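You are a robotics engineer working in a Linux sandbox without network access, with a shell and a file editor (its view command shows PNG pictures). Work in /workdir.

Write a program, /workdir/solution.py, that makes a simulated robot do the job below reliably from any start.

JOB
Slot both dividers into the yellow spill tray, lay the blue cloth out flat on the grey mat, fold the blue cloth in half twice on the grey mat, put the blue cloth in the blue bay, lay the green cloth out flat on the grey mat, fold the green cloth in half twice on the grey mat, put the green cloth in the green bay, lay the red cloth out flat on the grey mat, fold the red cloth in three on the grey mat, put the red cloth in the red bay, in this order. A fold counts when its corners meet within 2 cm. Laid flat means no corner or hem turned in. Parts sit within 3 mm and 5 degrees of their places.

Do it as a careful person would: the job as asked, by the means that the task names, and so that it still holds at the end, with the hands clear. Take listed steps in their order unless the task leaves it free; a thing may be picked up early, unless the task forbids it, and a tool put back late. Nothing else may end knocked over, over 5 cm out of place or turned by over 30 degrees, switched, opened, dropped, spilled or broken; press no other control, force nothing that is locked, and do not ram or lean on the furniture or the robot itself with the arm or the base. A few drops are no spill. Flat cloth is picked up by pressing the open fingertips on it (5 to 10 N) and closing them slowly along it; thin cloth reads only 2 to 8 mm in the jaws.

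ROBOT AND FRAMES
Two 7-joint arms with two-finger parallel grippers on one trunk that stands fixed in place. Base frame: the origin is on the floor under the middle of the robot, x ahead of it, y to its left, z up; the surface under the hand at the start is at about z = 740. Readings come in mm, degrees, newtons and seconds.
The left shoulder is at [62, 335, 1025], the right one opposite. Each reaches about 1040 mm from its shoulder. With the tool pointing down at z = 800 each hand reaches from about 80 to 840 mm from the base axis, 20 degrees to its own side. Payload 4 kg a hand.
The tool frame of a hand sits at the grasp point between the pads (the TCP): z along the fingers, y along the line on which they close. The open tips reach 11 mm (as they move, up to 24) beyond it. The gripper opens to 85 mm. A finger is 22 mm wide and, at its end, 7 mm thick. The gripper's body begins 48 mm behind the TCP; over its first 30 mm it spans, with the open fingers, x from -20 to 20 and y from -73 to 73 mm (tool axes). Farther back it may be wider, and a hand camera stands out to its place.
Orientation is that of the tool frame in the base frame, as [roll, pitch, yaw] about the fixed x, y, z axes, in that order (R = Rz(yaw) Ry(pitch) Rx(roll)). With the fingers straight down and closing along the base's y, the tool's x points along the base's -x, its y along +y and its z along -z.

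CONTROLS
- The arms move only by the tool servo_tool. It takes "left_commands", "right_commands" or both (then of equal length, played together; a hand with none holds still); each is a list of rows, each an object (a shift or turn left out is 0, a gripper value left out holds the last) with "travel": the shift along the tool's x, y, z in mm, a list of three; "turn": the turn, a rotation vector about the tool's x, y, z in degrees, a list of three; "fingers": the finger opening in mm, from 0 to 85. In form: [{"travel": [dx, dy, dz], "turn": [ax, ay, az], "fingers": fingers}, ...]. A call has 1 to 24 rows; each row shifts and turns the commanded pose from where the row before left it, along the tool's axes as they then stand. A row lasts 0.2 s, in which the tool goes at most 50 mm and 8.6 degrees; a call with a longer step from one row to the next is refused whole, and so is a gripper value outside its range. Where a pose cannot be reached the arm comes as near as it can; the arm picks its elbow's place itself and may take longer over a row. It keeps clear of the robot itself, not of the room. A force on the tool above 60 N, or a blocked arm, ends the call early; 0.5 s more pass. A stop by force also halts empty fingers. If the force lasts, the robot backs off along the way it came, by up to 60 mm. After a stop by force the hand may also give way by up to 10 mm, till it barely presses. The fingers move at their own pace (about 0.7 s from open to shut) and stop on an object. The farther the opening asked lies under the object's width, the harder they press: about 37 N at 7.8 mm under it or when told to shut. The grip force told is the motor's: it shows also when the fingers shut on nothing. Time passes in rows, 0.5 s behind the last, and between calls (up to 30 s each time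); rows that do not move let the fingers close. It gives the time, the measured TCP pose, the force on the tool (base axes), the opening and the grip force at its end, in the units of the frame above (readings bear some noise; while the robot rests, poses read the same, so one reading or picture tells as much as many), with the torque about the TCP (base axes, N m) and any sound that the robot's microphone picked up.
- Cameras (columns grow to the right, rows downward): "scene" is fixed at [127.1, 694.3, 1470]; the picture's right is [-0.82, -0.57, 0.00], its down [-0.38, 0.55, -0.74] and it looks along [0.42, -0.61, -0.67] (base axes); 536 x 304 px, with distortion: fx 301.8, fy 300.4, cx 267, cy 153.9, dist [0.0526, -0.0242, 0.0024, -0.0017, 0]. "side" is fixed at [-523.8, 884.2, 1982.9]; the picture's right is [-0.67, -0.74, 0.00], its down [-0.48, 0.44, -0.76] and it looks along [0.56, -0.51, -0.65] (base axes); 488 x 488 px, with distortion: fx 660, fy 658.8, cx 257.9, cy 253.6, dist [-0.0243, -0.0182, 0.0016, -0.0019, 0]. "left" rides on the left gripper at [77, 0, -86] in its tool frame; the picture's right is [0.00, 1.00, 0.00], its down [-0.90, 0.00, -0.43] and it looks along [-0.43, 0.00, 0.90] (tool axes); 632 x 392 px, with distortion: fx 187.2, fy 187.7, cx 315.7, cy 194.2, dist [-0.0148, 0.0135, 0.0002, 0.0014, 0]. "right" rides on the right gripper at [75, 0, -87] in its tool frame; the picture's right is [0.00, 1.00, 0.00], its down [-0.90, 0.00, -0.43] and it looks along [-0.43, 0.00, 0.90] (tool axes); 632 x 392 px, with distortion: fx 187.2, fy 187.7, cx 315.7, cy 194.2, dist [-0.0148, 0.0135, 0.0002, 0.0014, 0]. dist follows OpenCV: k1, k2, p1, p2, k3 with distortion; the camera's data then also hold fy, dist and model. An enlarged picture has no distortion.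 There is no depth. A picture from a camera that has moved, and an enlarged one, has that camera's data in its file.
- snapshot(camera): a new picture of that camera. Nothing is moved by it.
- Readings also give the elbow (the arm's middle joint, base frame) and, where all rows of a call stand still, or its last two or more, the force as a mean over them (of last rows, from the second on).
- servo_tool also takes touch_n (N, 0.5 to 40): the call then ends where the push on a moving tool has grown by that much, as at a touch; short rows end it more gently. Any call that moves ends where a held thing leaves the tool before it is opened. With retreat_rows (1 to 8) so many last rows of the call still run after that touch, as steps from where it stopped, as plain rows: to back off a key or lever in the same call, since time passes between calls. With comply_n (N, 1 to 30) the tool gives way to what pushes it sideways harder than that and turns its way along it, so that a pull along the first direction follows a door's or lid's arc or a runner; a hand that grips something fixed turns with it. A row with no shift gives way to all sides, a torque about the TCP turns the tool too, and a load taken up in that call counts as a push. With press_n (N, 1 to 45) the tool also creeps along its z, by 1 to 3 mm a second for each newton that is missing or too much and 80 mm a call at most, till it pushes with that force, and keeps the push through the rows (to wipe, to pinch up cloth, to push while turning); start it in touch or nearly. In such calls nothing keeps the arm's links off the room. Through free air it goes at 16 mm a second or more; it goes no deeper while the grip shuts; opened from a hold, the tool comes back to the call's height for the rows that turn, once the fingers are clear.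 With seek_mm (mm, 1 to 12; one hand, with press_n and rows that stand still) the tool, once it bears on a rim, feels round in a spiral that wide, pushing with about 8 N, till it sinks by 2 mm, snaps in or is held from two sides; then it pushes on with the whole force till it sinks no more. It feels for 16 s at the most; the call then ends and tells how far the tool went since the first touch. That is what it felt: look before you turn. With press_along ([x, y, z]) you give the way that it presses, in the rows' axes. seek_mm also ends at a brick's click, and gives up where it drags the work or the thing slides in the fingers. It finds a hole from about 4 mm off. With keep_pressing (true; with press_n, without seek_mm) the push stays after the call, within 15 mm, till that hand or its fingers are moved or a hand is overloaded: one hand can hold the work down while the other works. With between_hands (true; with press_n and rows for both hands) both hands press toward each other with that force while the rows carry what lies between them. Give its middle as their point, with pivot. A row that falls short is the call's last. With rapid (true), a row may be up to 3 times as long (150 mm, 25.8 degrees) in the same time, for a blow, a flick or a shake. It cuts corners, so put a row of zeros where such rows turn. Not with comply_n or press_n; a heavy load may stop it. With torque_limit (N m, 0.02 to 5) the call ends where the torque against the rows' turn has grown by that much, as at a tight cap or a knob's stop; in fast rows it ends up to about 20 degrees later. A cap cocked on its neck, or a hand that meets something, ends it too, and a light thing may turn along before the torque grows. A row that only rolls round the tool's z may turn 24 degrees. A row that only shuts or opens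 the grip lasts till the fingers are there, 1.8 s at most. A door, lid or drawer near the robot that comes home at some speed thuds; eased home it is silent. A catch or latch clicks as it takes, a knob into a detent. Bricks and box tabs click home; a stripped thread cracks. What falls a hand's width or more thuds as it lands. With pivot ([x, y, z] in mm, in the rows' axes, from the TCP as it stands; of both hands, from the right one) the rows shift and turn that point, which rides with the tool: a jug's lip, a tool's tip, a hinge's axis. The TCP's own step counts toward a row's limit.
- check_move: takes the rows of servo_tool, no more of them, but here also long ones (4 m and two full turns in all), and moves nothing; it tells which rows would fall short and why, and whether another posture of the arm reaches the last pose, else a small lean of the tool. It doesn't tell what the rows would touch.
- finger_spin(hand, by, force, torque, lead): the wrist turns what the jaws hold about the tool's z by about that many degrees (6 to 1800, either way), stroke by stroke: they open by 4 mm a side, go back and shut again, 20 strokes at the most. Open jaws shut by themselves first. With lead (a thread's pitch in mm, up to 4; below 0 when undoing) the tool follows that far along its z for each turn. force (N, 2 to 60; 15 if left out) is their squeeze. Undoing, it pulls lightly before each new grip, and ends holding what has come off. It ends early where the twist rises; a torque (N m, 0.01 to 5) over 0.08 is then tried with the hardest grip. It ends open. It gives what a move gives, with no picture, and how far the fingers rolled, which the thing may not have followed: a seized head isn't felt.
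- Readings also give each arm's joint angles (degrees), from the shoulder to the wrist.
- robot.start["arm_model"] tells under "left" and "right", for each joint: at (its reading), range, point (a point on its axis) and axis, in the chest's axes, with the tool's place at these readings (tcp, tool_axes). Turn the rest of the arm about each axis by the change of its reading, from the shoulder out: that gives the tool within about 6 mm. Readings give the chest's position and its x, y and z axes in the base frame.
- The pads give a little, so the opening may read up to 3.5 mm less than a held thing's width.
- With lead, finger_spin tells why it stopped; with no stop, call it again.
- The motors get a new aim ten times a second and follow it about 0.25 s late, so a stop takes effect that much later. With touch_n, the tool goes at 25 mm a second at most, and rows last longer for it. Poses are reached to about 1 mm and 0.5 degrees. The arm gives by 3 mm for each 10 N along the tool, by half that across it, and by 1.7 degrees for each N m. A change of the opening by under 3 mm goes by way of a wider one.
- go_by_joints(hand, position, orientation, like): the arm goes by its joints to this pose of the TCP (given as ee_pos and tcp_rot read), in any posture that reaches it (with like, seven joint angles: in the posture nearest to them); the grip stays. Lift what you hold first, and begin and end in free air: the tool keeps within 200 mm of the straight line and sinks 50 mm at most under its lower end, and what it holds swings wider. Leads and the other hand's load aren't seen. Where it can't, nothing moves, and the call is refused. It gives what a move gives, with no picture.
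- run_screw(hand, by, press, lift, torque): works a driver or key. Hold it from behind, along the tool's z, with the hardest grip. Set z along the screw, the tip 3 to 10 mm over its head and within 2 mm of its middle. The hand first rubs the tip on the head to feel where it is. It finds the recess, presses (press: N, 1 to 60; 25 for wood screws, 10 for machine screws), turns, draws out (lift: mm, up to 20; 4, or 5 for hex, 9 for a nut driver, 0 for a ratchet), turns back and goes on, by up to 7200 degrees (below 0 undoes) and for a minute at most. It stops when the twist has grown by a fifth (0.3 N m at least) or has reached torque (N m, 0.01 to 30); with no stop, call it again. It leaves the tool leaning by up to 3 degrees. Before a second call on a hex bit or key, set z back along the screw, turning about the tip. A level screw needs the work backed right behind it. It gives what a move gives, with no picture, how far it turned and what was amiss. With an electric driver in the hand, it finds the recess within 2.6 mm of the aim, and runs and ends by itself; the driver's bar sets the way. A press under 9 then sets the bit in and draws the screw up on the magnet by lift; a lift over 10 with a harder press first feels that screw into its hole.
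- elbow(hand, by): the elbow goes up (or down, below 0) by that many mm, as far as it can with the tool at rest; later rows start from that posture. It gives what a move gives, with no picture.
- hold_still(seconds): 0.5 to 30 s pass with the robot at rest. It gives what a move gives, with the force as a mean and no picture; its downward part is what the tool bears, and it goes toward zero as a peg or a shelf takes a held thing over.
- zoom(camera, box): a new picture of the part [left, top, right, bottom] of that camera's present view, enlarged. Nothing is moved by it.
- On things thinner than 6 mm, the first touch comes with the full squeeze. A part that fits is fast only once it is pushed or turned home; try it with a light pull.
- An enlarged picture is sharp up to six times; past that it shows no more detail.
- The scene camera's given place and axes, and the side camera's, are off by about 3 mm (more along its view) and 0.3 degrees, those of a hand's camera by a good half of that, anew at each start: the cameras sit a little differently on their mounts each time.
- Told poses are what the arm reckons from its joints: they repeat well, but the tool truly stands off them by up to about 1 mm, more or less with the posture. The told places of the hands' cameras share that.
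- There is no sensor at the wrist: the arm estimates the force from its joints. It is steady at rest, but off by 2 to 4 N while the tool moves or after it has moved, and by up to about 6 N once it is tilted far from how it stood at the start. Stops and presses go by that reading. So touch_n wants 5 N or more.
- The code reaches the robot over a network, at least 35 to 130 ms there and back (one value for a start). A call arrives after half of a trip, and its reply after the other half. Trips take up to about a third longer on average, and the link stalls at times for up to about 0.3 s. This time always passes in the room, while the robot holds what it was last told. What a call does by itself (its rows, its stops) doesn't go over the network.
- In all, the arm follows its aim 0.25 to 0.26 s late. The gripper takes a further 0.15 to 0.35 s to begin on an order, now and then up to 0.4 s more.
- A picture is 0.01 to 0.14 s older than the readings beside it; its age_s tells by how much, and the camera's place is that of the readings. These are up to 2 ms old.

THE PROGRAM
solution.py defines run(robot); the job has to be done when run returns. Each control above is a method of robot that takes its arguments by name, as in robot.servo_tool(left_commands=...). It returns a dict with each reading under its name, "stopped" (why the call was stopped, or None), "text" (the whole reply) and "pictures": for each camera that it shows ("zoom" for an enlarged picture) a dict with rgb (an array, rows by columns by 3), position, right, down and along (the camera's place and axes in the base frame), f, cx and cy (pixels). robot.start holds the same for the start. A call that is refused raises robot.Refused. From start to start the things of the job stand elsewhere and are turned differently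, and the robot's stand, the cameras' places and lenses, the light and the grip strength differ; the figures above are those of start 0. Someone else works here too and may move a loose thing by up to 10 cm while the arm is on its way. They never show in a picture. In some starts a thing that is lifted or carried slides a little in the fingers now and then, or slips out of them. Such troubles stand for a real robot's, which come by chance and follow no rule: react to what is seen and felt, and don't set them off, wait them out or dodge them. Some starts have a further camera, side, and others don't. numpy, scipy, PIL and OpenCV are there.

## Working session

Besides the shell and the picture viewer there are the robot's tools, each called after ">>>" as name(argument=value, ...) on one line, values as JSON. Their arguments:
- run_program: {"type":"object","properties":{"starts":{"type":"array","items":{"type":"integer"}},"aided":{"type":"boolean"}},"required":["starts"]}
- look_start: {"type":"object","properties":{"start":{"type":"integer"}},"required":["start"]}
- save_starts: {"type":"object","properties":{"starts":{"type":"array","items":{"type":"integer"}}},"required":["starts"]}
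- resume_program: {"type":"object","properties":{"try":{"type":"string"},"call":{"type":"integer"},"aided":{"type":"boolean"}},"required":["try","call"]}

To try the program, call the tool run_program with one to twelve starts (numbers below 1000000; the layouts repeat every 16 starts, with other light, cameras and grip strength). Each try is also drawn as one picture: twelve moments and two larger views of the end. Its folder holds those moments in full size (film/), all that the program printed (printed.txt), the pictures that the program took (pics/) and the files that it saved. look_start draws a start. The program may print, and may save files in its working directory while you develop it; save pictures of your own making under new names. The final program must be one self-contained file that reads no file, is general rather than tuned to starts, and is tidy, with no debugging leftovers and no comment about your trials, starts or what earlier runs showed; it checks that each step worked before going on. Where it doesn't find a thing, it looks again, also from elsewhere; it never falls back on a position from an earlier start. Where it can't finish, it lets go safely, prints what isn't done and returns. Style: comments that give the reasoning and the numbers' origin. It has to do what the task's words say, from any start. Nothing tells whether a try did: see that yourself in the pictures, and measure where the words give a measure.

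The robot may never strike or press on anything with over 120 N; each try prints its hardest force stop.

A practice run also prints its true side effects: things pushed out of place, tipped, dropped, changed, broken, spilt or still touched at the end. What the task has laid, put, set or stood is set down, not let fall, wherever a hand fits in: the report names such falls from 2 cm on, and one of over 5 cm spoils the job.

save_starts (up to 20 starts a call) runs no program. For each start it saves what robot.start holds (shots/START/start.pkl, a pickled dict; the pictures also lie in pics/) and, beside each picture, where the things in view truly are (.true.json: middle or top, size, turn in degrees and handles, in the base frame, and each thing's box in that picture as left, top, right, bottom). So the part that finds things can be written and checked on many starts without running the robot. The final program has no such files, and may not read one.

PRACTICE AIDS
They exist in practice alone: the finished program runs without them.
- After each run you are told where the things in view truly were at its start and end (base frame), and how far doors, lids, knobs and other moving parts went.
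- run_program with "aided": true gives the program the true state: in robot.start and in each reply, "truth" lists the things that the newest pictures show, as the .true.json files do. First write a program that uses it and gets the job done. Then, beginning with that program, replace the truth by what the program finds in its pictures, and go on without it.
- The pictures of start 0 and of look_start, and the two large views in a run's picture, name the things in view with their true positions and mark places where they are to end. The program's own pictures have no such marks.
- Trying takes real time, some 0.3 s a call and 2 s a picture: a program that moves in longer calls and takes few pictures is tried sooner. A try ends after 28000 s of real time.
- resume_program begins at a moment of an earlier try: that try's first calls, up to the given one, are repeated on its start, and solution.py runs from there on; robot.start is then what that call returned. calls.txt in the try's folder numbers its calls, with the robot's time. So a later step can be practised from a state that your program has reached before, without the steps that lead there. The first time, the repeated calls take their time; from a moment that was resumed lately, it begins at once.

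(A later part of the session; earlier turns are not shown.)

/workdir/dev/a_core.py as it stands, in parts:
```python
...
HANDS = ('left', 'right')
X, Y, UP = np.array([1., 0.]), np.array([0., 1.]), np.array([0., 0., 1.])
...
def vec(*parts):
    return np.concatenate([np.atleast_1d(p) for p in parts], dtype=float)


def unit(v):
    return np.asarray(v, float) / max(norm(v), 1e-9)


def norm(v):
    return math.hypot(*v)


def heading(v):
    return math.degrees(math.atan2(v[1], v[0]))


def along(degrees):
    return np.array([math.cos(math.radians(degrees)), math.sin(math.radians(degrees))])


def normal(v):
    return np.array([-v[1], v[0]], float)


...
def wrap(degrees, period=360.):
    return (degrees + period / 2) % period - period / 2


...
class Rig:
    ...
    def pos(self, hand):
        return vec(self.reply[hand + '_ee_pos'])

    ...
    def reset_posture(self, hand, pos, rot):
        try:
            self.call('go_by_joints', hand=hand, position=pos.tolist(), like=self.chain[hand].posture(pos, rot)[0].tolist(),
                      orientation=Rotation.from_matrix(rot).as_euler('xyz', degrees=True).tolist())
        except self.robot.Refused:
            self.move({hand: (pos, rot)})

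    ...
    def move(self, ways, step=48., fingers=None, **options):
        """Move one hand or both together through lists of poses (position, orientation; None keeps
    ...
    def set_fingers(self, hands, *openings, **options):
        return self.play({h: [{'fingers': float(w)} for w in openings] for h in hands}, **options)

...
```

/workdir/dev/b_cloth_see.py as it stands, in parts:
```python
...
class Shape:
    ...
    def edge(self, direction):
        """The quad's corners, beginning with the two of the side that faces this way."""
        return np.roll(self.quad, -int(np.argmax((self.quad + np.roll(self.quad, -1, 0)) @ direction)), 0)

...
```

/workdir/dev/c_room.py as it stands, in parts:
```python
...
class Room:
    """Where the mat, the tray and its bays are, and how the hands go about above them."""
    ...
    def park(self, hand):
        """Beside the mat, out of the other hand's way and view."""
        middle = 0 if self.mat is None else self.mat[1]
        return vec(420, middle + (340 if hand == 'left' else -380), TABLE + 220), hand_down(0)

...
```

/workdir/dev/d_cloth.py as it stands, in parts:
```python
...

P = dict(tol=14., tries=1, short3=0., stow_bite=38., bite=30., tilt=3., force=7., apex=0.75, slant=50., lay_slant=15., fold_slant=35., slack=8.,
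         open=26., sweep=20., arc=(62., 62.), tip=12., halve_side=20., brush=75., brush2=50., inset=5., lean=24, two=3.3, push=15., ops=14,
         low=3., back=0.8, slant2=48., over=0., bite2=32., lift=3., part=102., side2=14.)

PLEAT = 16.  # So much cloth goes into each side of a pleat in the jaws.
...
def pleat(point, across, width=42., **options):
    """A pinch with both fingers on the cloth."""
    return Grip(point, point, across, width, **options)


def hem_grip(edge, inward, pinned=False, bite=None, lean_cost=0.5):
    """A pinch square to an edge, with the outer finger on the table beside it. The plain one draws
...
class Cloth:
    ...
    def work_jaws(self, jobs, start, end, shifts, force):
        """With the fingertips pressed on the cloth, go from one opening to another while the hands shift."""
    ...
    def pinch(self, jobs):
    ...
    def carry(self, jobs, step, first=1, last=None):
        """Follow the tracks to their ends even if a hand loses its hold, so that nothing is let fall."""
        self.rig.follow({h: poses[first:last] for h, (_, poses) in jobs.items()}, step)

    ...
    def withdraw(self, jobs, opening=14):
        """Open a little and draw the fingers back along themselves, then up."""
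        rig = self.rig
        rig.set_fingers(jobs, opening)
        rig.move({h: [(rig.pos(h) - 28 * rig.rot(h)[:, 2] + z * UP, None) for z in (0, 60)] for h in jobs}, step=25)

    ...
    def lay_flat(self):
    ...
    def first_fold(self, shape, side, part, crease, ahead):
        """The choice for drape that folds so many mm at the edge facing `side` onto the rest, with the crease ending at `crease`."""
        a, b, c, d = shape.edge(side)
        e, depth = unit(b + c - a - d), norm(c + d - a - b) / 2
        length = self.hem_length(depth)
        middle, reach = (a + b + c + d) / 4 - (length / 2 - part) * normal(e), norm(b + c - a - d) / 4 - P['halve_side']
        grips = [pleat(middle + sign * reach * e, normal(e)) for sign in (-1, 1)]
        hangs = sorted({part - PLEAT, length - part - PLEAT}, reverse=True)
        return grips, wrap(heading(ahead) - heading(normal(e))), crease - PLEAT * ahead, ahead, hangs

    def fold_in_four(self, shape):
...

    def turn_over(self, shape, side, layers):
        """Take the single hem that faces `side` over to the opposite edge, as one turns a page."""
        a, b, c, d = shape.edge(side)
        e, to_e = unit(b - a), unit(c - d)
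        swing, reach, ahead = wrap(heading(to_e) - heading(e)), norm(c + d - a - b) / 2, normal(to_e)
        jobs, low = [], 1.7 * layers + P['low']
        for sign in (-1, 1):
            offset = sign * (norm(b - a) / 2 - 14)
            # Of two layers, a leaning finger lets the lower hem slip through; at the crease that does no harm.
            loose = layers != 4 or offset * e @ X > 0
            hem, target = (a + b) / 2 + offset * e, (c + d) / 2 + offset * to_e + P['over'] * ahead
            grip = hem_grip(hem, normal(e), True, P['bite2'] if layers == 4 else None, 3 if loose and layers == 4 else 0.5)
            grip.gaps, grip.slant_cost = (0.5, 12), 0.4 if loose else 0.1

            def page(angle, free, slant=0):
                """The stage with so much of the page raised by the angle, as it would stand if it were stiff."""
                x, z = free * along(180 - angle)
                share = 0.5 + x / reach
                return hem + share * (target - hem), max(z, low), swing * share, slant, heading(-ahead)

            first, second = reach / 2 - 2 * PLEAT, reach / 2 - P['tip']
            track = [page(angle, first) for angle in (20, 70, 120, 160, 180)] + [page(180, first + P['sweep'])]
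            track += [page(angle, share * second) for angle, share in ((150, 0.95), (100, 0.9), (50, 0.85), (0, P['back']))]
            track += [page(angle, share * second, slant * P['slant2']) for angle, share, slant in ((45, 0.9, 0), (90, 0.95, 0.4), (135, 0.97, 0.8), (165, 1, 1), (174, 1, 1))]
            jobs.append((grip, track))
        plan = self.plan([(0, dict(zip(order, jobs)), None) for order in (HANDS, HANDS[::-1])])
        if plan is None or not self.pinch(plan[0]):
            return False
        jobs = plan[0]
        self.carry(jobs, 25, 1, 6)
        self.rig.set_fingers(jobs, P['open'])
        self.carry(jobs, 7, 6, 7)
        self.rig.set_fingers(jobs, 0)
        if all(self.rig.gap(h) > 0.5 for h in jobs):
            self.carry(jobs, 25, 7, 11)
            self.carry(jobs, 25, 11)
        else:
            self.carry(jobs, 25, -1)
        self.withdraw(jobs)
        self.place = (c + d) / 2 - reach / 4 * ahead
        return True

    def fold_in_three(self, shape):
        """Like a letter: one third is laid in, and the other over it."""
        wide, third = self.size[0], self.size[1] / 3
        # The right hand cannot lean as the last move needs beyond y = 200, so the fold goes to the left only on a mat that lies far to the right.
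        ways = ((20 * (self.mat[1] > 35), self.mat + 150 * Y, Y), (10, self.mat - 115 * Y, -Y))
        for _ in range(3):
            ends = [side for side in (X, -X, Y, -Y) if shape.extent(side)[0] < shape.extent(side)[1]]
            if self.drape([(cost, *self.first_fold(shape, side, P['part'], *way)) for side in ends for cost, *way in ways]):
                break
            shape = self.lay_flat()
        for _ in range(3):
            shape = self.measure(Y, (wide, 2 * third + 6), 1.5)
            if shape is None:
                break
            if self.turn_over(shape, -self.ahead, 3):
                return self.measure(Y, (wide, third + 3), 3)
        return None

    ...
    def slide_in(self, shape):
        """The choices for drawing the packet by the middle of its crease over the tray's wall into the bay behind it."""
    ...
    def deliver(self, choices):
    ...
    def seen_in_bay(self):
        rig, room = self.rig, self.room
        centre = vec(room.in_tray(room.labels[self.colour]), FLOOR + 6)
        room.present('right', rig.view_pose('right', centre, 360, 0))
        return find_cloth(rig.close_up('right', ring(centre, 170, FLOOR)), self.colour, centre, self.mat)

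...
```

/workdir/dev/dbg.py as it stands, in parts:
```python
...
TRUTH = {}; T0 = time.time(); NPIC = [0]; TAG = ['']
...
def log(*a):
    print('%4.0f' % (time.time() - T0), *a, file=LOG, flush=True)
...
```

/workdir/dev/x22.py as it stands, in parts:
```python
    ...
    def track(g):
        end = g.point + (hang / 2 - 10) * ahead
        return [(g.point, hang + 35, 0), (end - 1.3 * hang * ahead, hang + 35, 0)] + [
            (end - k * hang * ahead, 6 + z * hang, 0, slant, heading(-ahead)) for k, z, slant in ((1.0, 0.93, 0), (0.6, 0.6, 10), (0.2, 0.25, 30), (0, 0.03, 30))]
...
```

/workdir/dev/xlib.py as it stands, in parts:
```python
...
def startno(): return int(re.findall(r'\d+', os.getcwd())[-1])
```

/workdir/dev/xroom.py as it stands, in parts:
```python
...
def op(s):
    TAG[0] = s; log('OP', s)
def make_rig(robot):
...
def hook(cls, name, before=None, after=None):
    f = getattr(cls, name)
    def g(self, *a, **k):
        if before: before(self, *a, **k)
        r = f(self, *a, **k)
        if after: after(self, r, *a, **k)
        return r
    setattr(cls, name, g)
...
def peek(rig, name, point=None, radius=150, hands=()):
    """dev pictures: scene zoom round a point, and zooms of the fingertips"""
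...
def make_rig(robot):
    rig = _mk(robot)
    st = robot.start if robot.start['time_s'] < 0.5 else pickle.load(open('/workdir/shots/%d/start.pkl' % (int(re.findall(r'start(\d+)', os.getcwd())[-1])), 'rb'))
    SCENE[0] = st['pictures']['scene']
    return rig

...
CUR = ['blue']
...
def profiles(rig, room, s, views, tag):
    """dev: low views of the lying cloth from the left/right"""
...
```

```bash
cd /workdir; cat dev/xroom.py dev/xlib.py dev/x24.py dev/dbg.py dev/b.sh dev/rel.py dev/f1.py dev/ops.py; cat dev/b_cloth_see.py
```

```text
def state(c, shape=None):
    K = tc(c); log('STATE', TRUTH[c + ' cloth']['lies_open'], TRUTH[c + ' cloth']['top_z'], 'edges', np.linalg.norm(K - np.roll(K, 1, 0), axis=1).round(), 'diag', round(norm(K[0] - K[2])), round(norm(K[1] - K[3])), K.astype(int).tolist())
    if shape: log('SEEN', round(shape.area), shape.sides.round(), shape.missing.round(), shape.quad.round().astype(int).tolist(), 'EXT', shape.extent(X).round())
def op(s):
    TAG[0] = s; log('OP', s)
def make_rig(robot):
    dev_start(robot)
    if robot.start['time_s'] < 0.5: return Rig(robot)
    class S: pass
    s = S(); s.start = pickle.load(open('/workdir/shots/%d/start.pkl' % int(re.findall(r'start(\d+)', os.getcwd())[-1]), 'rb'))
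    rig = Rig(s); rig.robot, rig.reply = robot, robot.start
    for f in glob.glob('/workdir/shots/%d/pics/*.true.json' % int(re.findall(r'start(\d+)', os.getcwd())[-1])):
        for t in json.load(open(f))['things']: TRUTH.setdefault(t['name'], t)
    return rig
def variant():
    n = 0
    while True:
        try: os.close(os.open('/tmp/var%d' % n, os.O_CREAT | os.O_EXCL)); return n
        except FileExistsError: n += 1

SIZES = CLOTHS
def hook(cls, name, before=None, after=None):
    f = getattr(cls, name)
    def g(self, *a, **k):
        if before: before(self, *a, **k)
        r = f(self, *a, **k)
        if after: after(self, r, *a, **k)
        return r
    setattr(cls, name, g)
hook(Cloth, 'look', after=lambda s, r, *a, **k: state(s.colour, r))
hook(Cloth, 'plan', after=lambda s, r, *a: log('PLAN', r and [(h, round(np.degrees(np.arccos(min(-p[0][1][2, 2], 1))))) for h, (g, p) in r[0].items()], r and [round(np.degrees(np.arccos(min(-p[-1][1][2, 2], 1)))) for h, (g, p) in r[0].items()]))
hook(Cloth, 'lay', before=lambda s, g, d, hem: op('lay%d%s%s' % (d, 'W' if hem else '', 'T' if g[0].width == 34 else '')))
hook(Cloth, 'drag_out', before=lambda s, *a: op('single'))
hook(Cloth, 'drape', before=lambda s, ch: op('foldA' if len(ch) > 1 else 'foldB'))
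hook(Cloth, 'turn_over', before=lambda s, *a: op('foldC'))
hook(Cloth, 'deliver', before=lambda s, *a: op('stow'))
hook(Cloth, 'seen_in_bay', after=lambda s, r: (state(s.colour, r), log('BAY', (tc(s.colour)[:, :2] - TRUTH[s.colour + ' bay']['top'][:2]).astype(int).tolist(), true('spill tray'))))
hook(Cloth, 'carry', after=lambda s, r, jobs, *a: intool(s.rig, s.colour, list(jobs)))

def peek(rig, name, point=None, radius=150, hands=()):
    """dev pictures: scene zoom round a point, and zooms of the fingertips"""
    old = TAG[0]; TAG[0] = name
    if point is not None:
        cam = SCENE[0]; uv = project(cam, np.vstack([ring(point, radius, point[2] - 40), ring(point, radius * .6, point[2] + 60)]))
        c = (uv.min(0) + uv.max(0)) / 2; hh = max(np.ptp(uv[:, 1]) / 2, np.ptp(uv[:, 0]) / 2 / 1.76); half = vec(hh * 1.76, hh)
        c = np.clip(c, half, vec(cam['rgb'].shape[1::-1]) - half)
        rig.call('zoom', camera='scene', box=np.round(vec(c - half, c + half)).astype(int).tolist())
    for h in hands:
        p = rig.pos(h) + 20 * rig.rot(h)[:, 2]
        rig.close_up(h, np.array([p + 55 * s * a for s in (1, -1) for a in rig.rot(h).T[:2]]))
    TAG[0] = old
SCENE = [None]
_mk = make_rig
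def make_rig(robot):
    rig = _mk(robot)
    st = robot.start if robot.start['time_s'] < 0.5 else pickle.load(open('/workdir/shots/%d/start.pkl' % (int(re.findall(r'start(\d+)', os.getcwd())[-1])), 'rb'))
    SCENE[0] = st['pictures']['scene']
    return rig

def profile(rig, room, point, toward, hand='left', radius=75, elev=22, dist=190, tag='prof'):
    """dev: low view looking along the heading `toward`; fingers below the view"""
    for el in (elev, elev + 8, elev + 16, elev + 24):
        d = vec(np.cos(np.radians(el)) * along(toward), -np.sin(np.radians(el)))
        for up in (0, 10, 20):
            rot = hand_down(toward + 180, 90 - el - 25 + up, toward) if up < 100 else None
            pos = point - dist * d - rot @ rig.mount[hand]['position']
            if rig.reaches(hand, pos, rot) and pos[2] > 775:
                rig.move({hand: [(pos + 80 * UP, rot), (pos, rot)]}, fingers=85)
                old = TAG[0]; TAG[0] = tag
                rig.close_up(hand, np.array([point + s * vec(radius * normal(along(toward)), 15) for s in (1, -1)])); TAG[0] = old
                rig.move({hand: (pos + 100 * UP, None)})
                return
    log('no profile')
def side_pose(rig, hand, point, toward, el=28, dist=300):
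    for e in (el, el + 8, el + 16, el + 24):
        d = vec(np.cos(np.radians(e)) * along(toward), -np.sin(np.radians(e)))
        for up in (5, -5, -15):
            for flip in (0, 180):
                rot = hand_down(toward + flip, 90 - e + (up if flip == 0 else -25 - up), toward)
                pos = point - dist * d - rot @ rig.mount[hand]['position']
                if rig.reaches(hand, pos, rot) and pos[2] > 790: return pos, rot
    raise Trouble('no side pose')
def shot(rig, hand, point, radius, tag):
    old = TAG[0]; TAG[0] = tag
    rig.close_up(hand, np.vstack([ring(point, radius, 741), point + 60 * UP])); TAG[0] = old

CUR = ['blue']
_call2 = Rig.call
def call3(self, control, **kw):
    r = _call2(self, control, **kw)
    if control == 'servo_tool' and CUR[0] and CUR[0] + ' cloth' in TRUTH: log('   K', tc(CUR[0]).astype(int).tolist())
    return r
Rig.call = call3
def profiles(rig, room, s, views, tag):
    """dev: low views of the lying cloth from the left/right"""
    for hand, toward in views:
        pts = s.outline; edge = pts[(pts @ along(toward)).argmin()]
        point = vec(s.centre + along(toward) * ((edge - s.centre) @ along(toward)), 748)
        try: pose = side_pose(rig, hand, point, toward, el=22, dist=280)
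        except Trouble: continue
        room.travel({hand: (pose[0] + 60 * UP, pose[1])}, {hand: 85}); rig.move({hand: pose})
        old = TAG[0]; TAG[0] = tag; r = np.ptp(pts @ normal(along(toward))) / 2 + 8
        rig.close_up(hand, np.array([point + k * vec(r * normal(along(toward)), 15) for k in (1, -1)])); TAG[0] = old
        rig.move({hand: (pose[0] + 100 * UP, None)})
PEEK = ['fold[234]', (1, -5, -2)]
def _pk(s, r, jobs, *a):
    pass
    if re.match(PEEK[0], TAG[0]) and len(a) > 1 and a[1] in PEEK[1]: peek(s.rig, 'ph%d' % a[1], hands=list(jobs))
hook(Cloth, 'carry', after=_pk)
hook(Cloth, 'stretch', after=lambda s, r, jobs, most: log('STRETCH', round(r), round(most), [round(norm(s.rig.force(h))) for h in jobs]))
hook(Cloth, 'pinch', after=lambda s, r, jobs: log('PINCH', [s.rig.gap(h) for h in jobs] if r else 'miss', [round(np.linalg.norm(K0[0][:, :2] - g.point, axis=1).min()) for g, _ in jobs.values()], [int(np.linalg.norm(K0[0][:, :2] - g.point, axis=1).argmin()) for g, _ in jobs.values()]), before=lambda s, jobs: K0.__setitem__(0, tc(s.colour)))
K0 = [None]; LIMIT = [1e9]
def _lim(s, *a):
    if s.rig.reply['time_s'] > LIMIT[0]: raise Trouble('time')
hook(Cloth, 'offers', before=_lim)
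hook(Cloth, 'plan', before=lambda s, *a: K0.append(time.process_time()), after=lambda s, *a: (time.process_time() - K0[-1] > 1) and log('SLOWPLAN', time.process_time() - K0[-1]))

hook(Cloth, 'carry', before=lambda s, jobs, *a: (len(a) == 2 and a[1] in (-4, -1) and a[0] > 20 or a == (25, 7, 11)) and log('REGRIP', [s.rig.gap(h) for h in jobs]))
hook(Cloth, 'work_jaws', after=lambda s, r, jobs, *a: log('GAPS', [s.rig.gap(h) for h in jobs]))
hook(Cloth, 'withdraw', before=lambda s, jobs, *a: log('ENDGAP', [s.rig.gap(h) for h in jobs]))
PEEK[0] = 'none'
def grasp_pose(rig, h, xy, closing, z, prefer=None):
    out = rig.outward(h, xy)
    prefer = out if prefer is None else prefer
    side = prefer + wrap(closing + 90 - prefer, 180)
    for lean in (0, 6, 12, 18, 24, 30):
        rot = hand_down(side, lean, out)
        pos = vec(xy, z) - 24 * rot[:, 2]
        if rig.reaches(h, pos, rot): return pos, rot
    raise Trouble('reach')
def pinch(rig, spec, width=40, force=7, prefer={}, z=741, lean=None):
    G = {h: grasp_pose(rig, h, xy, c, z, prefer.get(h)) for h, (xy, c) in spec.items()}
    if lean:
        G = {h: (p + 24 * r[:, 2] - 24 * (tipped(*lean) @ r)[:, 2] + [0, 0, 11 * np.sin(np.radians(abs(lean[0])))], tipped(*lean) @ r) for h, (p, r) in G.items()}
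    rig.move({h: [(vec(p[:2], max(830, min(rig.pos(h)[2], 880))), r), (p + [0, 0, 2], r)] for h, (p, r) in G.items()}, fingers=width)
    rig.set_fingers(spec, *[width] * 6, press_n=force)
    rig.play({h: [{'fingers': 0., 'travel': [0, 0, .01]}] + [{'travel': [0, 0, .01]}] * 4 for h in spec}, press_n=force)
def look(rig, c, X, half=190, h='left'):
    o = 'right' if h == 'left' else 'left'
    rig.move({h: rig.view_pose(h, X, 400, 0), o: (vec(X[0], X[1] - 280 * (1 if o == 'right' else -1), 930), hand_down(0))}, fingers=85)
    p = rig.close_up(h, ring(X, half, 741)); K = tc(c); log(c, K.tolist(), TRUTH[c + ' cloth']['lies_open'], TRUTH[c + ' cloth']['top_z'], 'edges', np.linalg.norm(K - np.roll(K, 1, 0), axis=1))
    return p
def intool(rig, c, hs):
    K = tc(c)
    log('   corner in tool', *['%s %s' % (h, rig.rot(h).T @ (K[np.argmin(np.linalg.norm(K - rig.pos(h), axis=1))] - rig.pos(h))) for h in hs])
def startno(): return int(re.findall(r'\d+', os.getcwd())[-1])
def quick_room(rig):
    room = Room(rig); room.mat = vec(TRUTH['grey mat']['top'][:2]); room.tray = vec(room.mat + (30, -350), 0)
    room.labels = {'blue': vec(-85, 67), 'green': vec(85, 67), 'red': vec(0, -83)}
    for h in HANDS: rig.reset_posture(h, *room.park(h))
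    return room
def _pk2(s, r, jobs, *a):
    if TAG[0] == 'foldC' and a in ((25, 1, 6), (7, 6, 7)): peek(s.rig, 'ph%d' % a[1], hands=[max(jobs, key=lambda h: s.rig.pos(h)[0])])
hook(Cloth, 'carry', after=_pk2)
def run(robot):
    rig = make_rig(robot); room = quick_room(rig); CUR[0] = None; n = startno()
    LIMIT[0] = 100
    c = 'blue'
    op('begin ' + c); C = Cloth(rig, room, c); CUR[0] = c; C.place = vec(TRUTH[c + ' cloth']['centre'][:2])
    try:
        s = C.fold_in_four(C.lay_flat())
        if s: profiles(rig, room, s, [('left', -90)], 'side'); C.deliver(C.slide_in(s)); C.seen_in_bay()
    except Trouble as e: log('!! TROUBLE', e)

# ======== DEV ONLY
import pickle, time, os, re, traceback, glob, json
np.set_printoptions(precision=1, suppress=True, linewidth=200)
TRUTH = {}; T0 = time.time(); NPIC = [0]; TAG = ['']
LOG = open('log.txt', 'w')
def log(*a):
    print('%4.0f' % (time.time() - T0), *a, file=LOG, flush=True)
_call = Rig.call
def call(self, control, **kw):
    r = _call(self, control, **kw)
    self.n = getattr(self, 'n', 0) + 1
    for t in r.get('truth') or []: TRUTH[t['name']] = t
    ex = [l for l in r['text'].split('\n') if not l.startswith(('left_', 'right_', 'chest', 'time_s', 'taken', 'stops so')) and 'joints allow' not in l and 'of its own' not in l and 'hardest press' not in l]
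    if control in ('zoom', 'snapshot'):
        pic = list(r['pictures'].values())[0]
        pickle.dump(dict(pic=pic, truth=r.get('truth'), tag=TAG[0], reply={k: v for k, v in self.reply.items() if k not in ('pictures', 'text', 'truth')}), open('p%03d.pkl' % self.n, 'wb'))
        log('#%d' % self.n, control, kw['camera'], TAG[0])
    else:
        hs = [h for h in HANDS if h + '_commands' in kw or kw.get('hand') == h]
        log('#%d' % self.n, 't=%.1f' % r['time_s'], {k: v for k, v in kw.items() if 'commands' not in k and k not in ('position', 'orientation', 'like')} or '', *['%s p=%s F=%s gap=%s q=%s' % (h[0].upper(), self.pos(h), self.force(h), self.gap(h), np.round(r[h + '_joint angles']).astype(int)) for h in hs], ('!! ' + ' | '.join(ex)) if ex else '')
    return r
Rig.call = call
def dev_start(robot):
    if 'arm_model' not in robot.start:
        log('resumed', list(robot.start))
    for t in robot.start.get('truth') or []: TRUTH[t['name']] = t
    log(os.getcwd())
def tc(c): return np.array(TRUTH[c + ' cloth']['own_corners'], float)
cd /workdir; cat dev/a_core.py dev/b_cloth_see.py dev/c_see.py dev/c_room.py dev/e_div.py dev/d_cloth.py dev/dbg.py dev/xlib.py dev/xroom.py dev/xdiv.py dev/$1.py > solution.py; (cd /tmp; python3 -c "exec(open('/workdir/solution.py').read())"); date
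import sys,re,json,numpy as np
# rel.py regex rundirs: corners relative to the lowest corner after each call of the op
for d in sys.argv[2:]:
    for blk in open(d+'/log.txt').read().split(' OP ')[1:]:
        if not re.match(sys.argv[1],blk): continue
        print('==',d,blk.split('\n')[0]); last=None; call=''
        for l in blk.split('\n'):
            if re.match(r' *\d+ #',l): call=' '.join(re.findall(r'#\d+|press_n|p=\[.*?\]|gap=\S+',l)); call=re.sub(r'\.\d*','',re.sub(r' +',' ',call))
            m=re.search(r' K (\[.*)',l)
            if m:
                K=np.array(json.loads(m.group(1)))-[0,0,741]
                if last is None or np.abs(K-last).max()>1: print(call[:75].ljust(60),K[0].tolist(),'|',*[(k-K[0]*[1,1,0]).tolist() for k in K[1:]])
                last=K
import sys,re,json,numpy as np
np.set_printoptions(precision=0,suppress=True,linewidth=200)
for d in sys.argv[1:]:
    t=open(d+'/log.txt').read(); B=t.split(' OP ')
    for i,blk in enumerate(B):
        if not blk.startswith('foldA') or 'STATE' not in blk: continue
        K0=np.array(json.loads(re.findall(r'STATE.*(\[\[.*\]\])',' '.join(B[:i]))[-1]),float)-[0,0,741]
        K1=np.array(json.loads(re.findall(r'STATE.*(\[\[.*\]\])',blk)[0]),float)-[0,0,741]
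        l=[x for x in blk.split('\n') if 'press_n' in x][0]
        G=sorted([np.array(x.split(),float) for x in re.findall(r'p=\[(.*?)\]',l)],key=lambda p:p[1]); gap=re.findall(r'PINCH (\[.*?\])',blk)
        out=[]
        for g in G:
            idx=np.argsort(np.abs(K0[:,1]-g[1]))[:2]; n,f=idx[np.argsort(K0[idx,0])]
            fix=lambda z:16.25-np.sqrt(max(16.25**2-min(z-1,16)**2,0))
            mid=(K0[n,0]-fix(K0[n,2])+K0[f,0]+fix(K0[f,2]))/2
            out.append('delta %3.0f z0 near %2.0f far %2.0f -> far-near %s z %2.0f %2.0f'%(g[0]-mid,K0[n,2],K0[f,2],(K1[f]-K1[n])[:2],K1[n,2],K1[f,2]))
        print(d[5:].ljust(12),' | '.join(out),*gap)
        L=blk.split('\n'); j=[k for k,x in enumerate(L) if 'press_n' in x]
        Ks=[np.array(json.loads(re.search(r' K (\[.*)',L[k+1]).group(1)),float) for k in j]
        gp=[g for _,g in sorted(zip([float(x.split()[1]) for x in re.findall(r'p=\[(.*?)\]',L[j[-1]])],re.findall(r'gap=(\S+)',L[j[-1]])))]
        o=[]
        for g,q in zip(G,gp):
            idx=np.argsort(np.abs(K0[:,1]-g[1]))[:2]; n,f=idx[np.argsort(K0[idx,0])]
            o.append('gap %s draw near %s far %s'%(q,(Ks[-1]-Ks[0])[n,:2],(Ks[-1]-Ks[0])[f,:2]))
        print('            ',' | '.join(o),len(j))
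import sys,re,json,numpy as np
# one line per start, one field per operation
for d in sys.argv[1:]:
    t=open(d+'/log.txt').read(); print('\n==',d.split('/')[-1],re.findall(r't=([\d.]+)',t)[-1:],end=' ')
    for blk in t.split(' OP ')[1:]:
        name=blk.split('\n')[0]
        if name.startswith(('survey','locate','take','gauge','insert')): continue
        plan=re.findall(r'PLAN (.*)',blk)
        if plan and plan[-1]=="None" and not name.startswith(('fold','stow')) and 'STATE' not in blk: continue
        sq=lambda x: re.sub(r'[\[\] ]','',x)
        gaps=[sq(g)+('@'+sq(k)+':'+sq(dd) if name.startswith(('lay','single')) else '') for g,dd,k in re.findall(r'PINCH (miss|\[.*?\]) (\[.*?\]) (\[.*?\])',blk)]+['s'+x for x in re.findall(r'STRETCH (\d+)',blk)]+['r'+sq(x) for x in re.findall(r'REGRIP (.*)',blk)]
        st=re.findall(r'STATE (\S+) (\S+) .*(\[\[.*\]\])',blk); seen=re.findall(r'SEEN (\d+) (\[.*?\]) (\[.*?\]).*EXT (\[.*?\])',blk)
        pl=''.join(h[0].upper()+n for h,n in re.findall(r"'(\w+)', (\d+)",plan[-1])) or 'NOPLAN' if plan else ''
        out=[name,pl,*gaps,'>']; nums=lambda x: re.sub(r'[\[\].]','',x).split()
        if st:
            K=np.array(json.loads(st[0][2])); out+=[st[0][0]]
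            D=np.sort(np.linalg.norm(K[:,None,:2]-K[:,:2],axis=2)[np.triu_indices(4,1)]).round().astype(int); D3=np.sort(np.linalg.norm(K[:,None]-K,axis=2)[np.triu_indices(4,1)]).round().astype(int)
            if float(st[0][0])>.9 or name.startswith(('fold','stow')): out+=['z',*(K[:,2]-741)]
            if name.startswith(('fold','stow')): out+=['d',*(D[:4] if D[-1]>150 else [D[-1],'3d',D3[-1]])]
            if seen and float(st[0][0])>.85: out+=['|',*nums(seen[0][1]),'m',*nums(seen[0][2])]
            elif seen and name.startswith(('fold','stow')): out+=['| e',*nums(seen[0][3])]
        print('\n  ' if not name.startswith('begin') else '',*out,*['!'+re.sub(r'stopped in row \d+ |the ','',x)[:40] for x in re.findall(r'!! (.*)',blk) if 'held thing' not in x and 'as much as' not in x and 'hardest' not in x],end=';')
print()


# ---------------------------------------------------------------- seeing cloth

def tints(rgb):
    """Log colour ratios red/green and blue/green, with the cast of the white and grey surfaces taken out."""
    logs = np.log(cv2.GaussianBlur(rgb.astype(np.float32), (0, 0), 0.7) + 6)
    ratios = np.stack([logs[..., 0] - logs[..., 1], logs[..., 2] - logs[..., 1]], -1)
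    plain = (np.abs(ratios) < 0.3).all(-1) & (rgb[..., 1] > 60) & (rgb.max(-1) < 250)
    return ratios - (np.median(ratios[plain], axis=0) if plain.sum() > 100 else 0)


def colour_strength(rgb, colour):
    """How strongly each pixel shows the colour: near 0 on table and mat, near 1 on the thing."""
    red, blue = np.moveaxis(tints(rgb), -1, 0)
    if colour == 'blue':
        return np.minimum((blue - red) / 1.1, np.minimum(-red / 0.45, blue / 0.25))
    if colour == 'green':
        return np.minimum(-red / 0.6, -blue / 0.35)
    if colour == 'red':
        return np.minimum(red / 0.85, (red + 2 * blue) / 0.6)
    return np.minimum(-blue / 0.8, (red + 0.3) / 0.3) * (red < -blue)


def resample(points, spacing):
    closed = np.vstack([points, points[:1]])
    run = vec(0, np.cumsum(np.linalg.norm(np.diff(closed, axis=0), axis=1)))
    at = np.linspace(0, run[-1], max(int(run[-1] / spacing), 8), endpoint=False)
    return np.stack([np.interp(at, run, closed[:, k]) for k in (0, 1)], -1)


def fit_line(points):
    """Middle, direction (first point to last) and greatest deviation of the best line."""
    middle = points.mean(0)
    direction = np.linalg.svd(points - middle, full_matrices=False)[2][0]
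    direction = direction * np.sign(direction @ (points[-1] - points[0]) + 1e-9)
    return middle, direction, np.abs((points - middle) @ normal(direction)).max()


def crossing(p, u, q, v):
    return p + u * ((q - p) @ normal(v)) / (u @ normal(v) + 1e-12)


class Shape:
    """A cloth's outline on the table: points 1 mm apart, counter-clockwise seen from above."""

    def __init__(self, plan, mask, mat):
        self.plan, self.mask = plan, mask
        contour = max(cv2.findContours(mask.astype(np.uint8), cv2.RETR_EXTERNAL, cv2.CHAIN_APPROX_NONE)[0], key=len)
        points = ndimage.gaussian_filter1d(plan.to_mm(contour[:, 0]), 1.2, axis=0, mode='wrap')
        area = cv2.contourArea(points.astype(np.float32), True)
        self.outline = resample(points if area > 0 else points[::-1], 1.)
        self.area = abs(area)
        self.centre = plan.xy[mask].mean(0)
        tangent = np.roll(self.outline, -6, 0) - np.roll(self.outline, 6, 0)
        self.inward = np.stack([-tangent[:, 1], tangent[:, 0]], -1) / (np.linalg.norm(tangent, axis=1)[:, None] + 1e-9)
        self.shadow = self._shadow(mat)
        self.whole = plan.seen[ndimage.binary_dilation(mask, iterations=3)].all()
        self.corners = self._corners()
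        self.quad = self._quad()
        self.sides = np.linalg.norm(np.roll(self.quad, -1, 0) - self.quad, axis=1)
        self.missing = np.linalg.norm(self.outline - self.quad[:, None], axis=2).min(1)

    def brightness(self, grid):
        return sample(self.plan.pic, np.dstack([grid, np.full(grid.shape[:2], self.plan.z)]))[0].astype(float).sum(-1) + 1

    def _shadow(self, mat):
        """How much darker the ground is just beside the outline than 15 mm out. A single layer
        lying flat casts next to no shadow; a fold stands some mm high and does."""
        off_mat = (np.abs(self.plan.xy - mat[:2]) - MAT / 2).max(-1)
        grey = self.plan.rgb.astype(float).sum(-1) + 1
        free = self.plan.seen & (ndimage.distance_transform_edt(~self.mask) * self.plan.cell > 12)
        inside, outside = (grey[free & (np.abs(off_mat - d) < 4)] for d in (-9, 9))
        darker = np.median(inside) / np.median(outside) if min(len(inside), len(outside)) > 200 else 1.
        grid = self.outline[:, None] - vec(2.5, 3.5, 4.5, 14, 16, 18)[:, None] * self.inward[:, None]
        off_mat = (np.abs(grid - mat[:2]) - MAT / 2).max(-1)
        grey = self.brightness(grid) / np.where(off_mat < 0, darker, 1)
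        shadow = 1 - grey[:, :3].mean(1) / np.median(grey[:, 3:], axis=1)
        # At the mat's border the ground's own brightness is in doubt.
        shadow[(np.abs(off_mat[:, [1, 4]]) < 4).any(1)] = 0.04
        return ndimage.median_filter(shadow, 21, mode='wrap')

    def span(self, index, start, end):
        return np.arange(index + start, index + end, np.sign(end - start)) % len(self.outline)

    def bend(self, reach):
        before, after = self.outline - np.roll(self.outline, reach, 0), np.roll(self.outline, -reach, 0) - self.outline
        return np.degrees(np.arctan2(before[:, 0] * after[:, 1] - before[:, 1] * after[:, 0], (before * after).sum(1)))

    def _corners(self):
        """The outline's convex corners. The cloth's own are sharp right angles that cast no shadow;
        where a fold meets a hem, one side has a shadow or the angle is another."""
        bend = self.bend(8)
        turning = bend + self.bend(4)
        found = []
        for i in np.flatnonzero((turning == ndimage.maximum_filter1d(turning, 21, mode='wrap')) & (bend > 28)):
            (p, u, _), (q, v, _) = (fit_line(self.outline[self.span(i, 3 * w, 22 * w)]) for w in (-1, 1))
            tip = crossing(p, u, q, v)
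            if norm(tip - self.outline[i]) > 12:
                tip = self.outline[i]
            angle = np.degrees(np.arccos(np.clip(u @ v, -1, 1)))
            blunt = np.linalg.norm(self.outline[self.span(i, -6, 7)] - tip, axis=1).min()
            shadow = max(self.shadow[(i + 17 * w) % len(bend)] for w in (-1, 1))
            hems = {}
            for w in (-1, 1):
                way = self.span(i, 12 * w, 330 * w)
                ends = (np.abs(bend[way]) > 24) | (self.shadow[way] > 0.16)
                hems[w] = 12 + int(np.argmax(ends) if ends.any() else len(way))
            doubt = max(abs(angle - 91) / 12, shadow / 0.1, blunt / 2.5, 22 / min(hems.values()))
            found.append(dict(index=i, tip=tip, sides={-1: u, 1: v}, angle=angle, hems=hems, doubt=doubt))
        return found

    def straights(self):
        """The nearly straight stretches of the outline, as (first index, length, the inner angles at both ends)."""
        count, found = len(self.outline), []
        for start, end in itertools.permutations([c['index'] for c in self.corners], 2):
            length = (end - start) % count
            if 130 < length < count / 2:
                _, direction, bow = fit_line(self.outline[self.span(start, 12, length - 12)])
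                beyond = (self.outline[(start - 45) % count] - self.outline[start], self.outline[(end + 45) % count] - self.outline[end])
                if bow < 9 and norm(self.outline[end] - self.outline[start]) > length - 14:
                    found.append((start, length, [abs(wrap(heading(v) - heading(w * direction))) for v, w in zip(beyond, (1, -1))]))
        return found

    def _quad(self):
        """The four-sided figure that the middle parts of the outline's sides span, counter-clockwise."""
        quad = cv2.boxPoints(cv2.minAreaRect(self.outline.astype(np.float32))).astype(float)
        quad = quad if cv2.contourArea(quad.astype(np.float32), True) > 0 else quad[::-1]
        lines = []
        for a, b in zip(quad, np.roll(quad, -1, 0)):
            run, depth = (self.outline - a) @ unit(b - a) / norm(b - a), (self.outline - a) @ normal(unit(b - a))
            points = self.outline[(np.abs(run - 0.5) < 0.38) & (depth < 30) & (self.inward @ normal(unit(b - a)) > 0.7)]
            if len(points) < 20:
                return quad
            line = cv2.fitLine(points.astype(np.float32), cv2.DIST_HUBER, 1., 0.01, 0.01)[:, 0].astype(float)
            lines.append((line[2:], line[:2]))
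        return np.array([crossing(*lines[k - 1], *lines[k]) for k in range(4)])

    def edge(self, direction):
        """The quad's corners, beginning with the two of the side that faces this way."""
        return np.roll(self.quad, -int(np.argmax((self.quad + np.roll(self.quad, -1, 0)) @ direction)), 0)

    def middle_of_edge(self, direction):
        """The middle of the outline's side that faces this way, and its counter-clockwise direction."""
        a, b = self.edge(direction)[:2]
        middle, e = (a + b) / 2, unit(b - a)
        run, depth = (self.outline - middle) @ e, (self.outline - middle) @ normal(e)
        near = (np.abs(run) < 38) & (np.abs(depth) < 30)
        return middle + normal(e) * (np.median(depth[near]) if near.any() else 0), e

    def extent(self, direction):
        """How far the outline spans along the side that faces this way, and square to it."""
        a, b = self.edge(direction)[:2]
        return np.ptp(self.outline @ np.column_stack([unit(b - a), normal(unit(b - a))]), axis=0)


def find_cloth(pic, colour, centre, mat, keep_out=None):
    """The largest patch of the colour round the centre, or None. keep_out masks places by their xy."""
    plan = Plan(pic, centre[:2] - 300, centre[:2] + 300, centre[2], 0.5)
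    mask = (plan.map(colour_strength(pic['rgb'], colour)) > 0.42) & plan.seen
    if keep_out is not None:
        mask &= ~keep_out(plan.xy)
    mask = cv2.morphologyEx(mask.astype(np.uint8), cv2.MORPH_CLOSE, np.ones((5, 5)))
    labels, count = ndimage.label(ndimage.binary_fill_holes(mask))
    if not count:
        return None
    sizes = np.bincount(labels.ravel())[1:] * plan.cell ** 2
    # Even a tight heap covers a tenth of the cloth's area.
    return Shape(plan, labels == sizes.argmax() + 1, mat) if sizes.max() > 3000 else None
```

```bash
cd /workdir; cp dev/d_cloth.py dev/old9_d_cloth.py
python3 - <<'E'
import re
s=open('dev/d_cloth.py').read()
a=s.index('    def turn_over'); b=s.index('    def fold_in_three')
s=s[:a]+'''    def turn_over(self, shape, side, layers):
        """Take the single hem that faces `side` over to the opposite edge, as one turns a page."""
        a, b, c, d = shape.edge(side)
        e, to_e = unit(b - a), unit(c - d)
        swing, reach, ahead = wrap(heading(to_e) - heading(e)), norm(c + d - a - b) / 2, normal(to_e)
        jobs, low = [], 1.7 * layers + P['low']
        for sign in (-1, 1):
            offset = sign * (norm(b - a) / 2 - 14)
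            # Of two layers, a leaning finger lets the lower hem slip through; at the crease that does no harm.
            loose = layers != 4 or offset * e @ X > 0
            hem, target = (a + b) / 2 + offset * e, (c + d) / 2 + offset * to_e + P['over'] * ahead
            grip = hem_grip(hem, normal(e), True, P['bite2'] if layers == 4 else None, 3 if loose and layers == 4 else 0.5)
            grip.gaps, grip.slant_cost, track = (0.5, 12), 0.4 if loose else 0.1, []
            for angle, slant in ((20, 0), (65, 0), (110, 0.4), (150, 1), (175, 1)):
                x, z = (reach / 2 - 2 * PLEAT) * along(180 - angle)
                share = 0.5 + x / reach
                track.append((hem + share * (target - hem), max(P['apex2'] * z, low), swing * share, slant * P['slant2'], heading(-ahead)))
            jobs.append((grip, track + [(target - s * ahead, z, swing) for s, z in ((P['behind'], 45), (P['behind'], low), (P['stop'], low))]))
        plan = self.plan([(0, dict(zip(order, jobs)), None) for order in (HANDS, HANDS[::-1])])
        if plan is None or not self.pinch(plan[0]):
            return False
        self.carry(plan[0], 25, 1, -3)
        self.iron(plan[0], ahead)
        self.place = (c + d) / 2 - reach / 4 * ahead
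        return True

    def iron(self, jobs, ahead):
        """The pinch has doubled the hem over. A finger sweeps it open from behind, and both press it flat."""
        rig = self.rig
        self.withdraw(jobs, P['open2'])
        rig.move({h: poses[-3:-1] for h, (_, poses) in jobs.items()}, fingers=25)
        self.carry(jobs, 8, -1)
        if P['shut'] < 25:
            self.work_jaws(jobs, {h: 25 for h in jobs}, P['shut'], {h: -ahead * (25 - P['shut']) / 2 for h in jobs}, 5)
        else:
            rig.set_fingers(jobs, *[25] * 6, press_n=5)
        rig.move({h: (rig.pos(h) + 60 * UP, None) for h in jobs}, step=25)

'''+s[b:]
s=s.replace("low=3., back=0.8, slant2=48., over=0.,","low=3., apex2=0.95, behind=70., stop=16., open2=16., shut=25., width1=49., slant2=48., over=0.,")
s=s.replace("grips = [pleat(middle + sign * reach * e, normal(e)) for sign in (-1, 1)]","grips = [pleat(middle + sign * reach * e, normal(e), P['width1']) for sign in (-1, 1)]")
s=s.replace("lay_slant=15.","lay_slant=50.").replace("tol=14.","tol=25.")
open('dev/d_cloth.py','w').write(s)
E
cat > dev/x26.py <<'E'
def quick_room(rig, reset=True):
    room = Room(rig); room.mat = vec(TRUTH['grey mat']['top'][:2]); room.tray = vec(room.mat + (30, -350), 0)
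    room.labels = {'blue': vec(-85, 67), 'green': vec(85, 67), 'red': vec(0, -83)}
    for h in HANDS * reset: rig.reset_posture(h, *room.park(h))
    return room
def far(s, jobs): return [max(jobs, key=lambda h: s.rig.pos(h)[0])]
hook(Cloth, 'carry', after=lambda s, r, jobs, *a: TAG[0] == 'foldC' and peek(s.rig, 'turned' if a[0] == 25 else 'swept', hands=far(s, jobs)), before=lambda s, jobs, *a: TAG[0] == 'foldC' and a[0] == 8 and peek(s.rig, 'behind', hands=far(s, jobs)))
hook(Cloth, 'iron', after=lambda s, r, jobs, *a: peek(s.rig, 'ironed', hands=far(s, jobs)))
def run(robot):
    rig = make_rig(robot); room = quick_room(rig); CUR[0] = None; n = startno()
    LIMIT[0] = 100
    P['shut'] = (25, 17)[n % 2]
    c = 'blue'
    op('begin ' + c); C = Cloth(rig, room, c); CUR[0] = c; C.place = vec(TRUTH[c + ' cloth']['centre'][:2])
    try:
        s = C.fold_in_four(C.lay_flat())
        if s: profiles(rig, room, s, [('left', -90)], 'side'); C.deliver(C.slide_in(s)); C.seen_in_bay()
    except Trouble as e: log('!! TROUBLE', e)
E
bash dev/b.sh x26; python3 dev/ops.py runs/043_* | grep -v NOPLAN | cut -c1-150 | grep -E "==|lay|single" | awk '/==/{printf "\n%s ", $2; next}{printf "%s ", $1}'; echo; python3 dev/plans.py | tail -12
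```

```text
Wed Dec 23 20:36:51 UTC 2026

043_start0 lay232 
043_start1 lay232 lay228W 
043_start10 lay232 lay226W 
043_start11 single lay232 lay220W lay225W 
043_start2 lay232 
043_start3 lay232 lay226W 
043_start4 lay232 lay230W 
043_start5 lay232 
043_start6 lay327 lay187T lay327 lay185 
043_start7 lay232 lay219W lay229W 
043_start8 lay232 lay228W 
043_start9 lay232 
     ahead [0. 1.]
   R2 ['R[3,3,3,16,38,38,3,3,3] L[3,3,3,16,45,45,3,3,3]'] 
   stow ['R[3,3,3,3,3,3,3,3]'] 
[425. -40.]
   F1 ['R[0,0,0,0,0,8,4] L[0,0,0,0,0,8,8]'] 
   F2 ['L[32,32,32,35,27,26,32,32,32] R[9,9,9,18,34,33,9,9,9]'] 
   stow ['R[9,9,9,9,9,9,9,9]'] 
   stow ['R[3,3,3,3,3,3,3,3]'] 
   R1 ['R[0,0,0,0,0,0,0,30,30] L[0,0,8,8,0,0,0,30,30]'] 
     ahead [0. 1.]
   R2 ['R[3,3,3,16,45,45,3,3,3] L[3,3,3,16,45,45,3,3,3]'] 
   stow ['R[3,3,3,3,3,3,3,3]'] 
```

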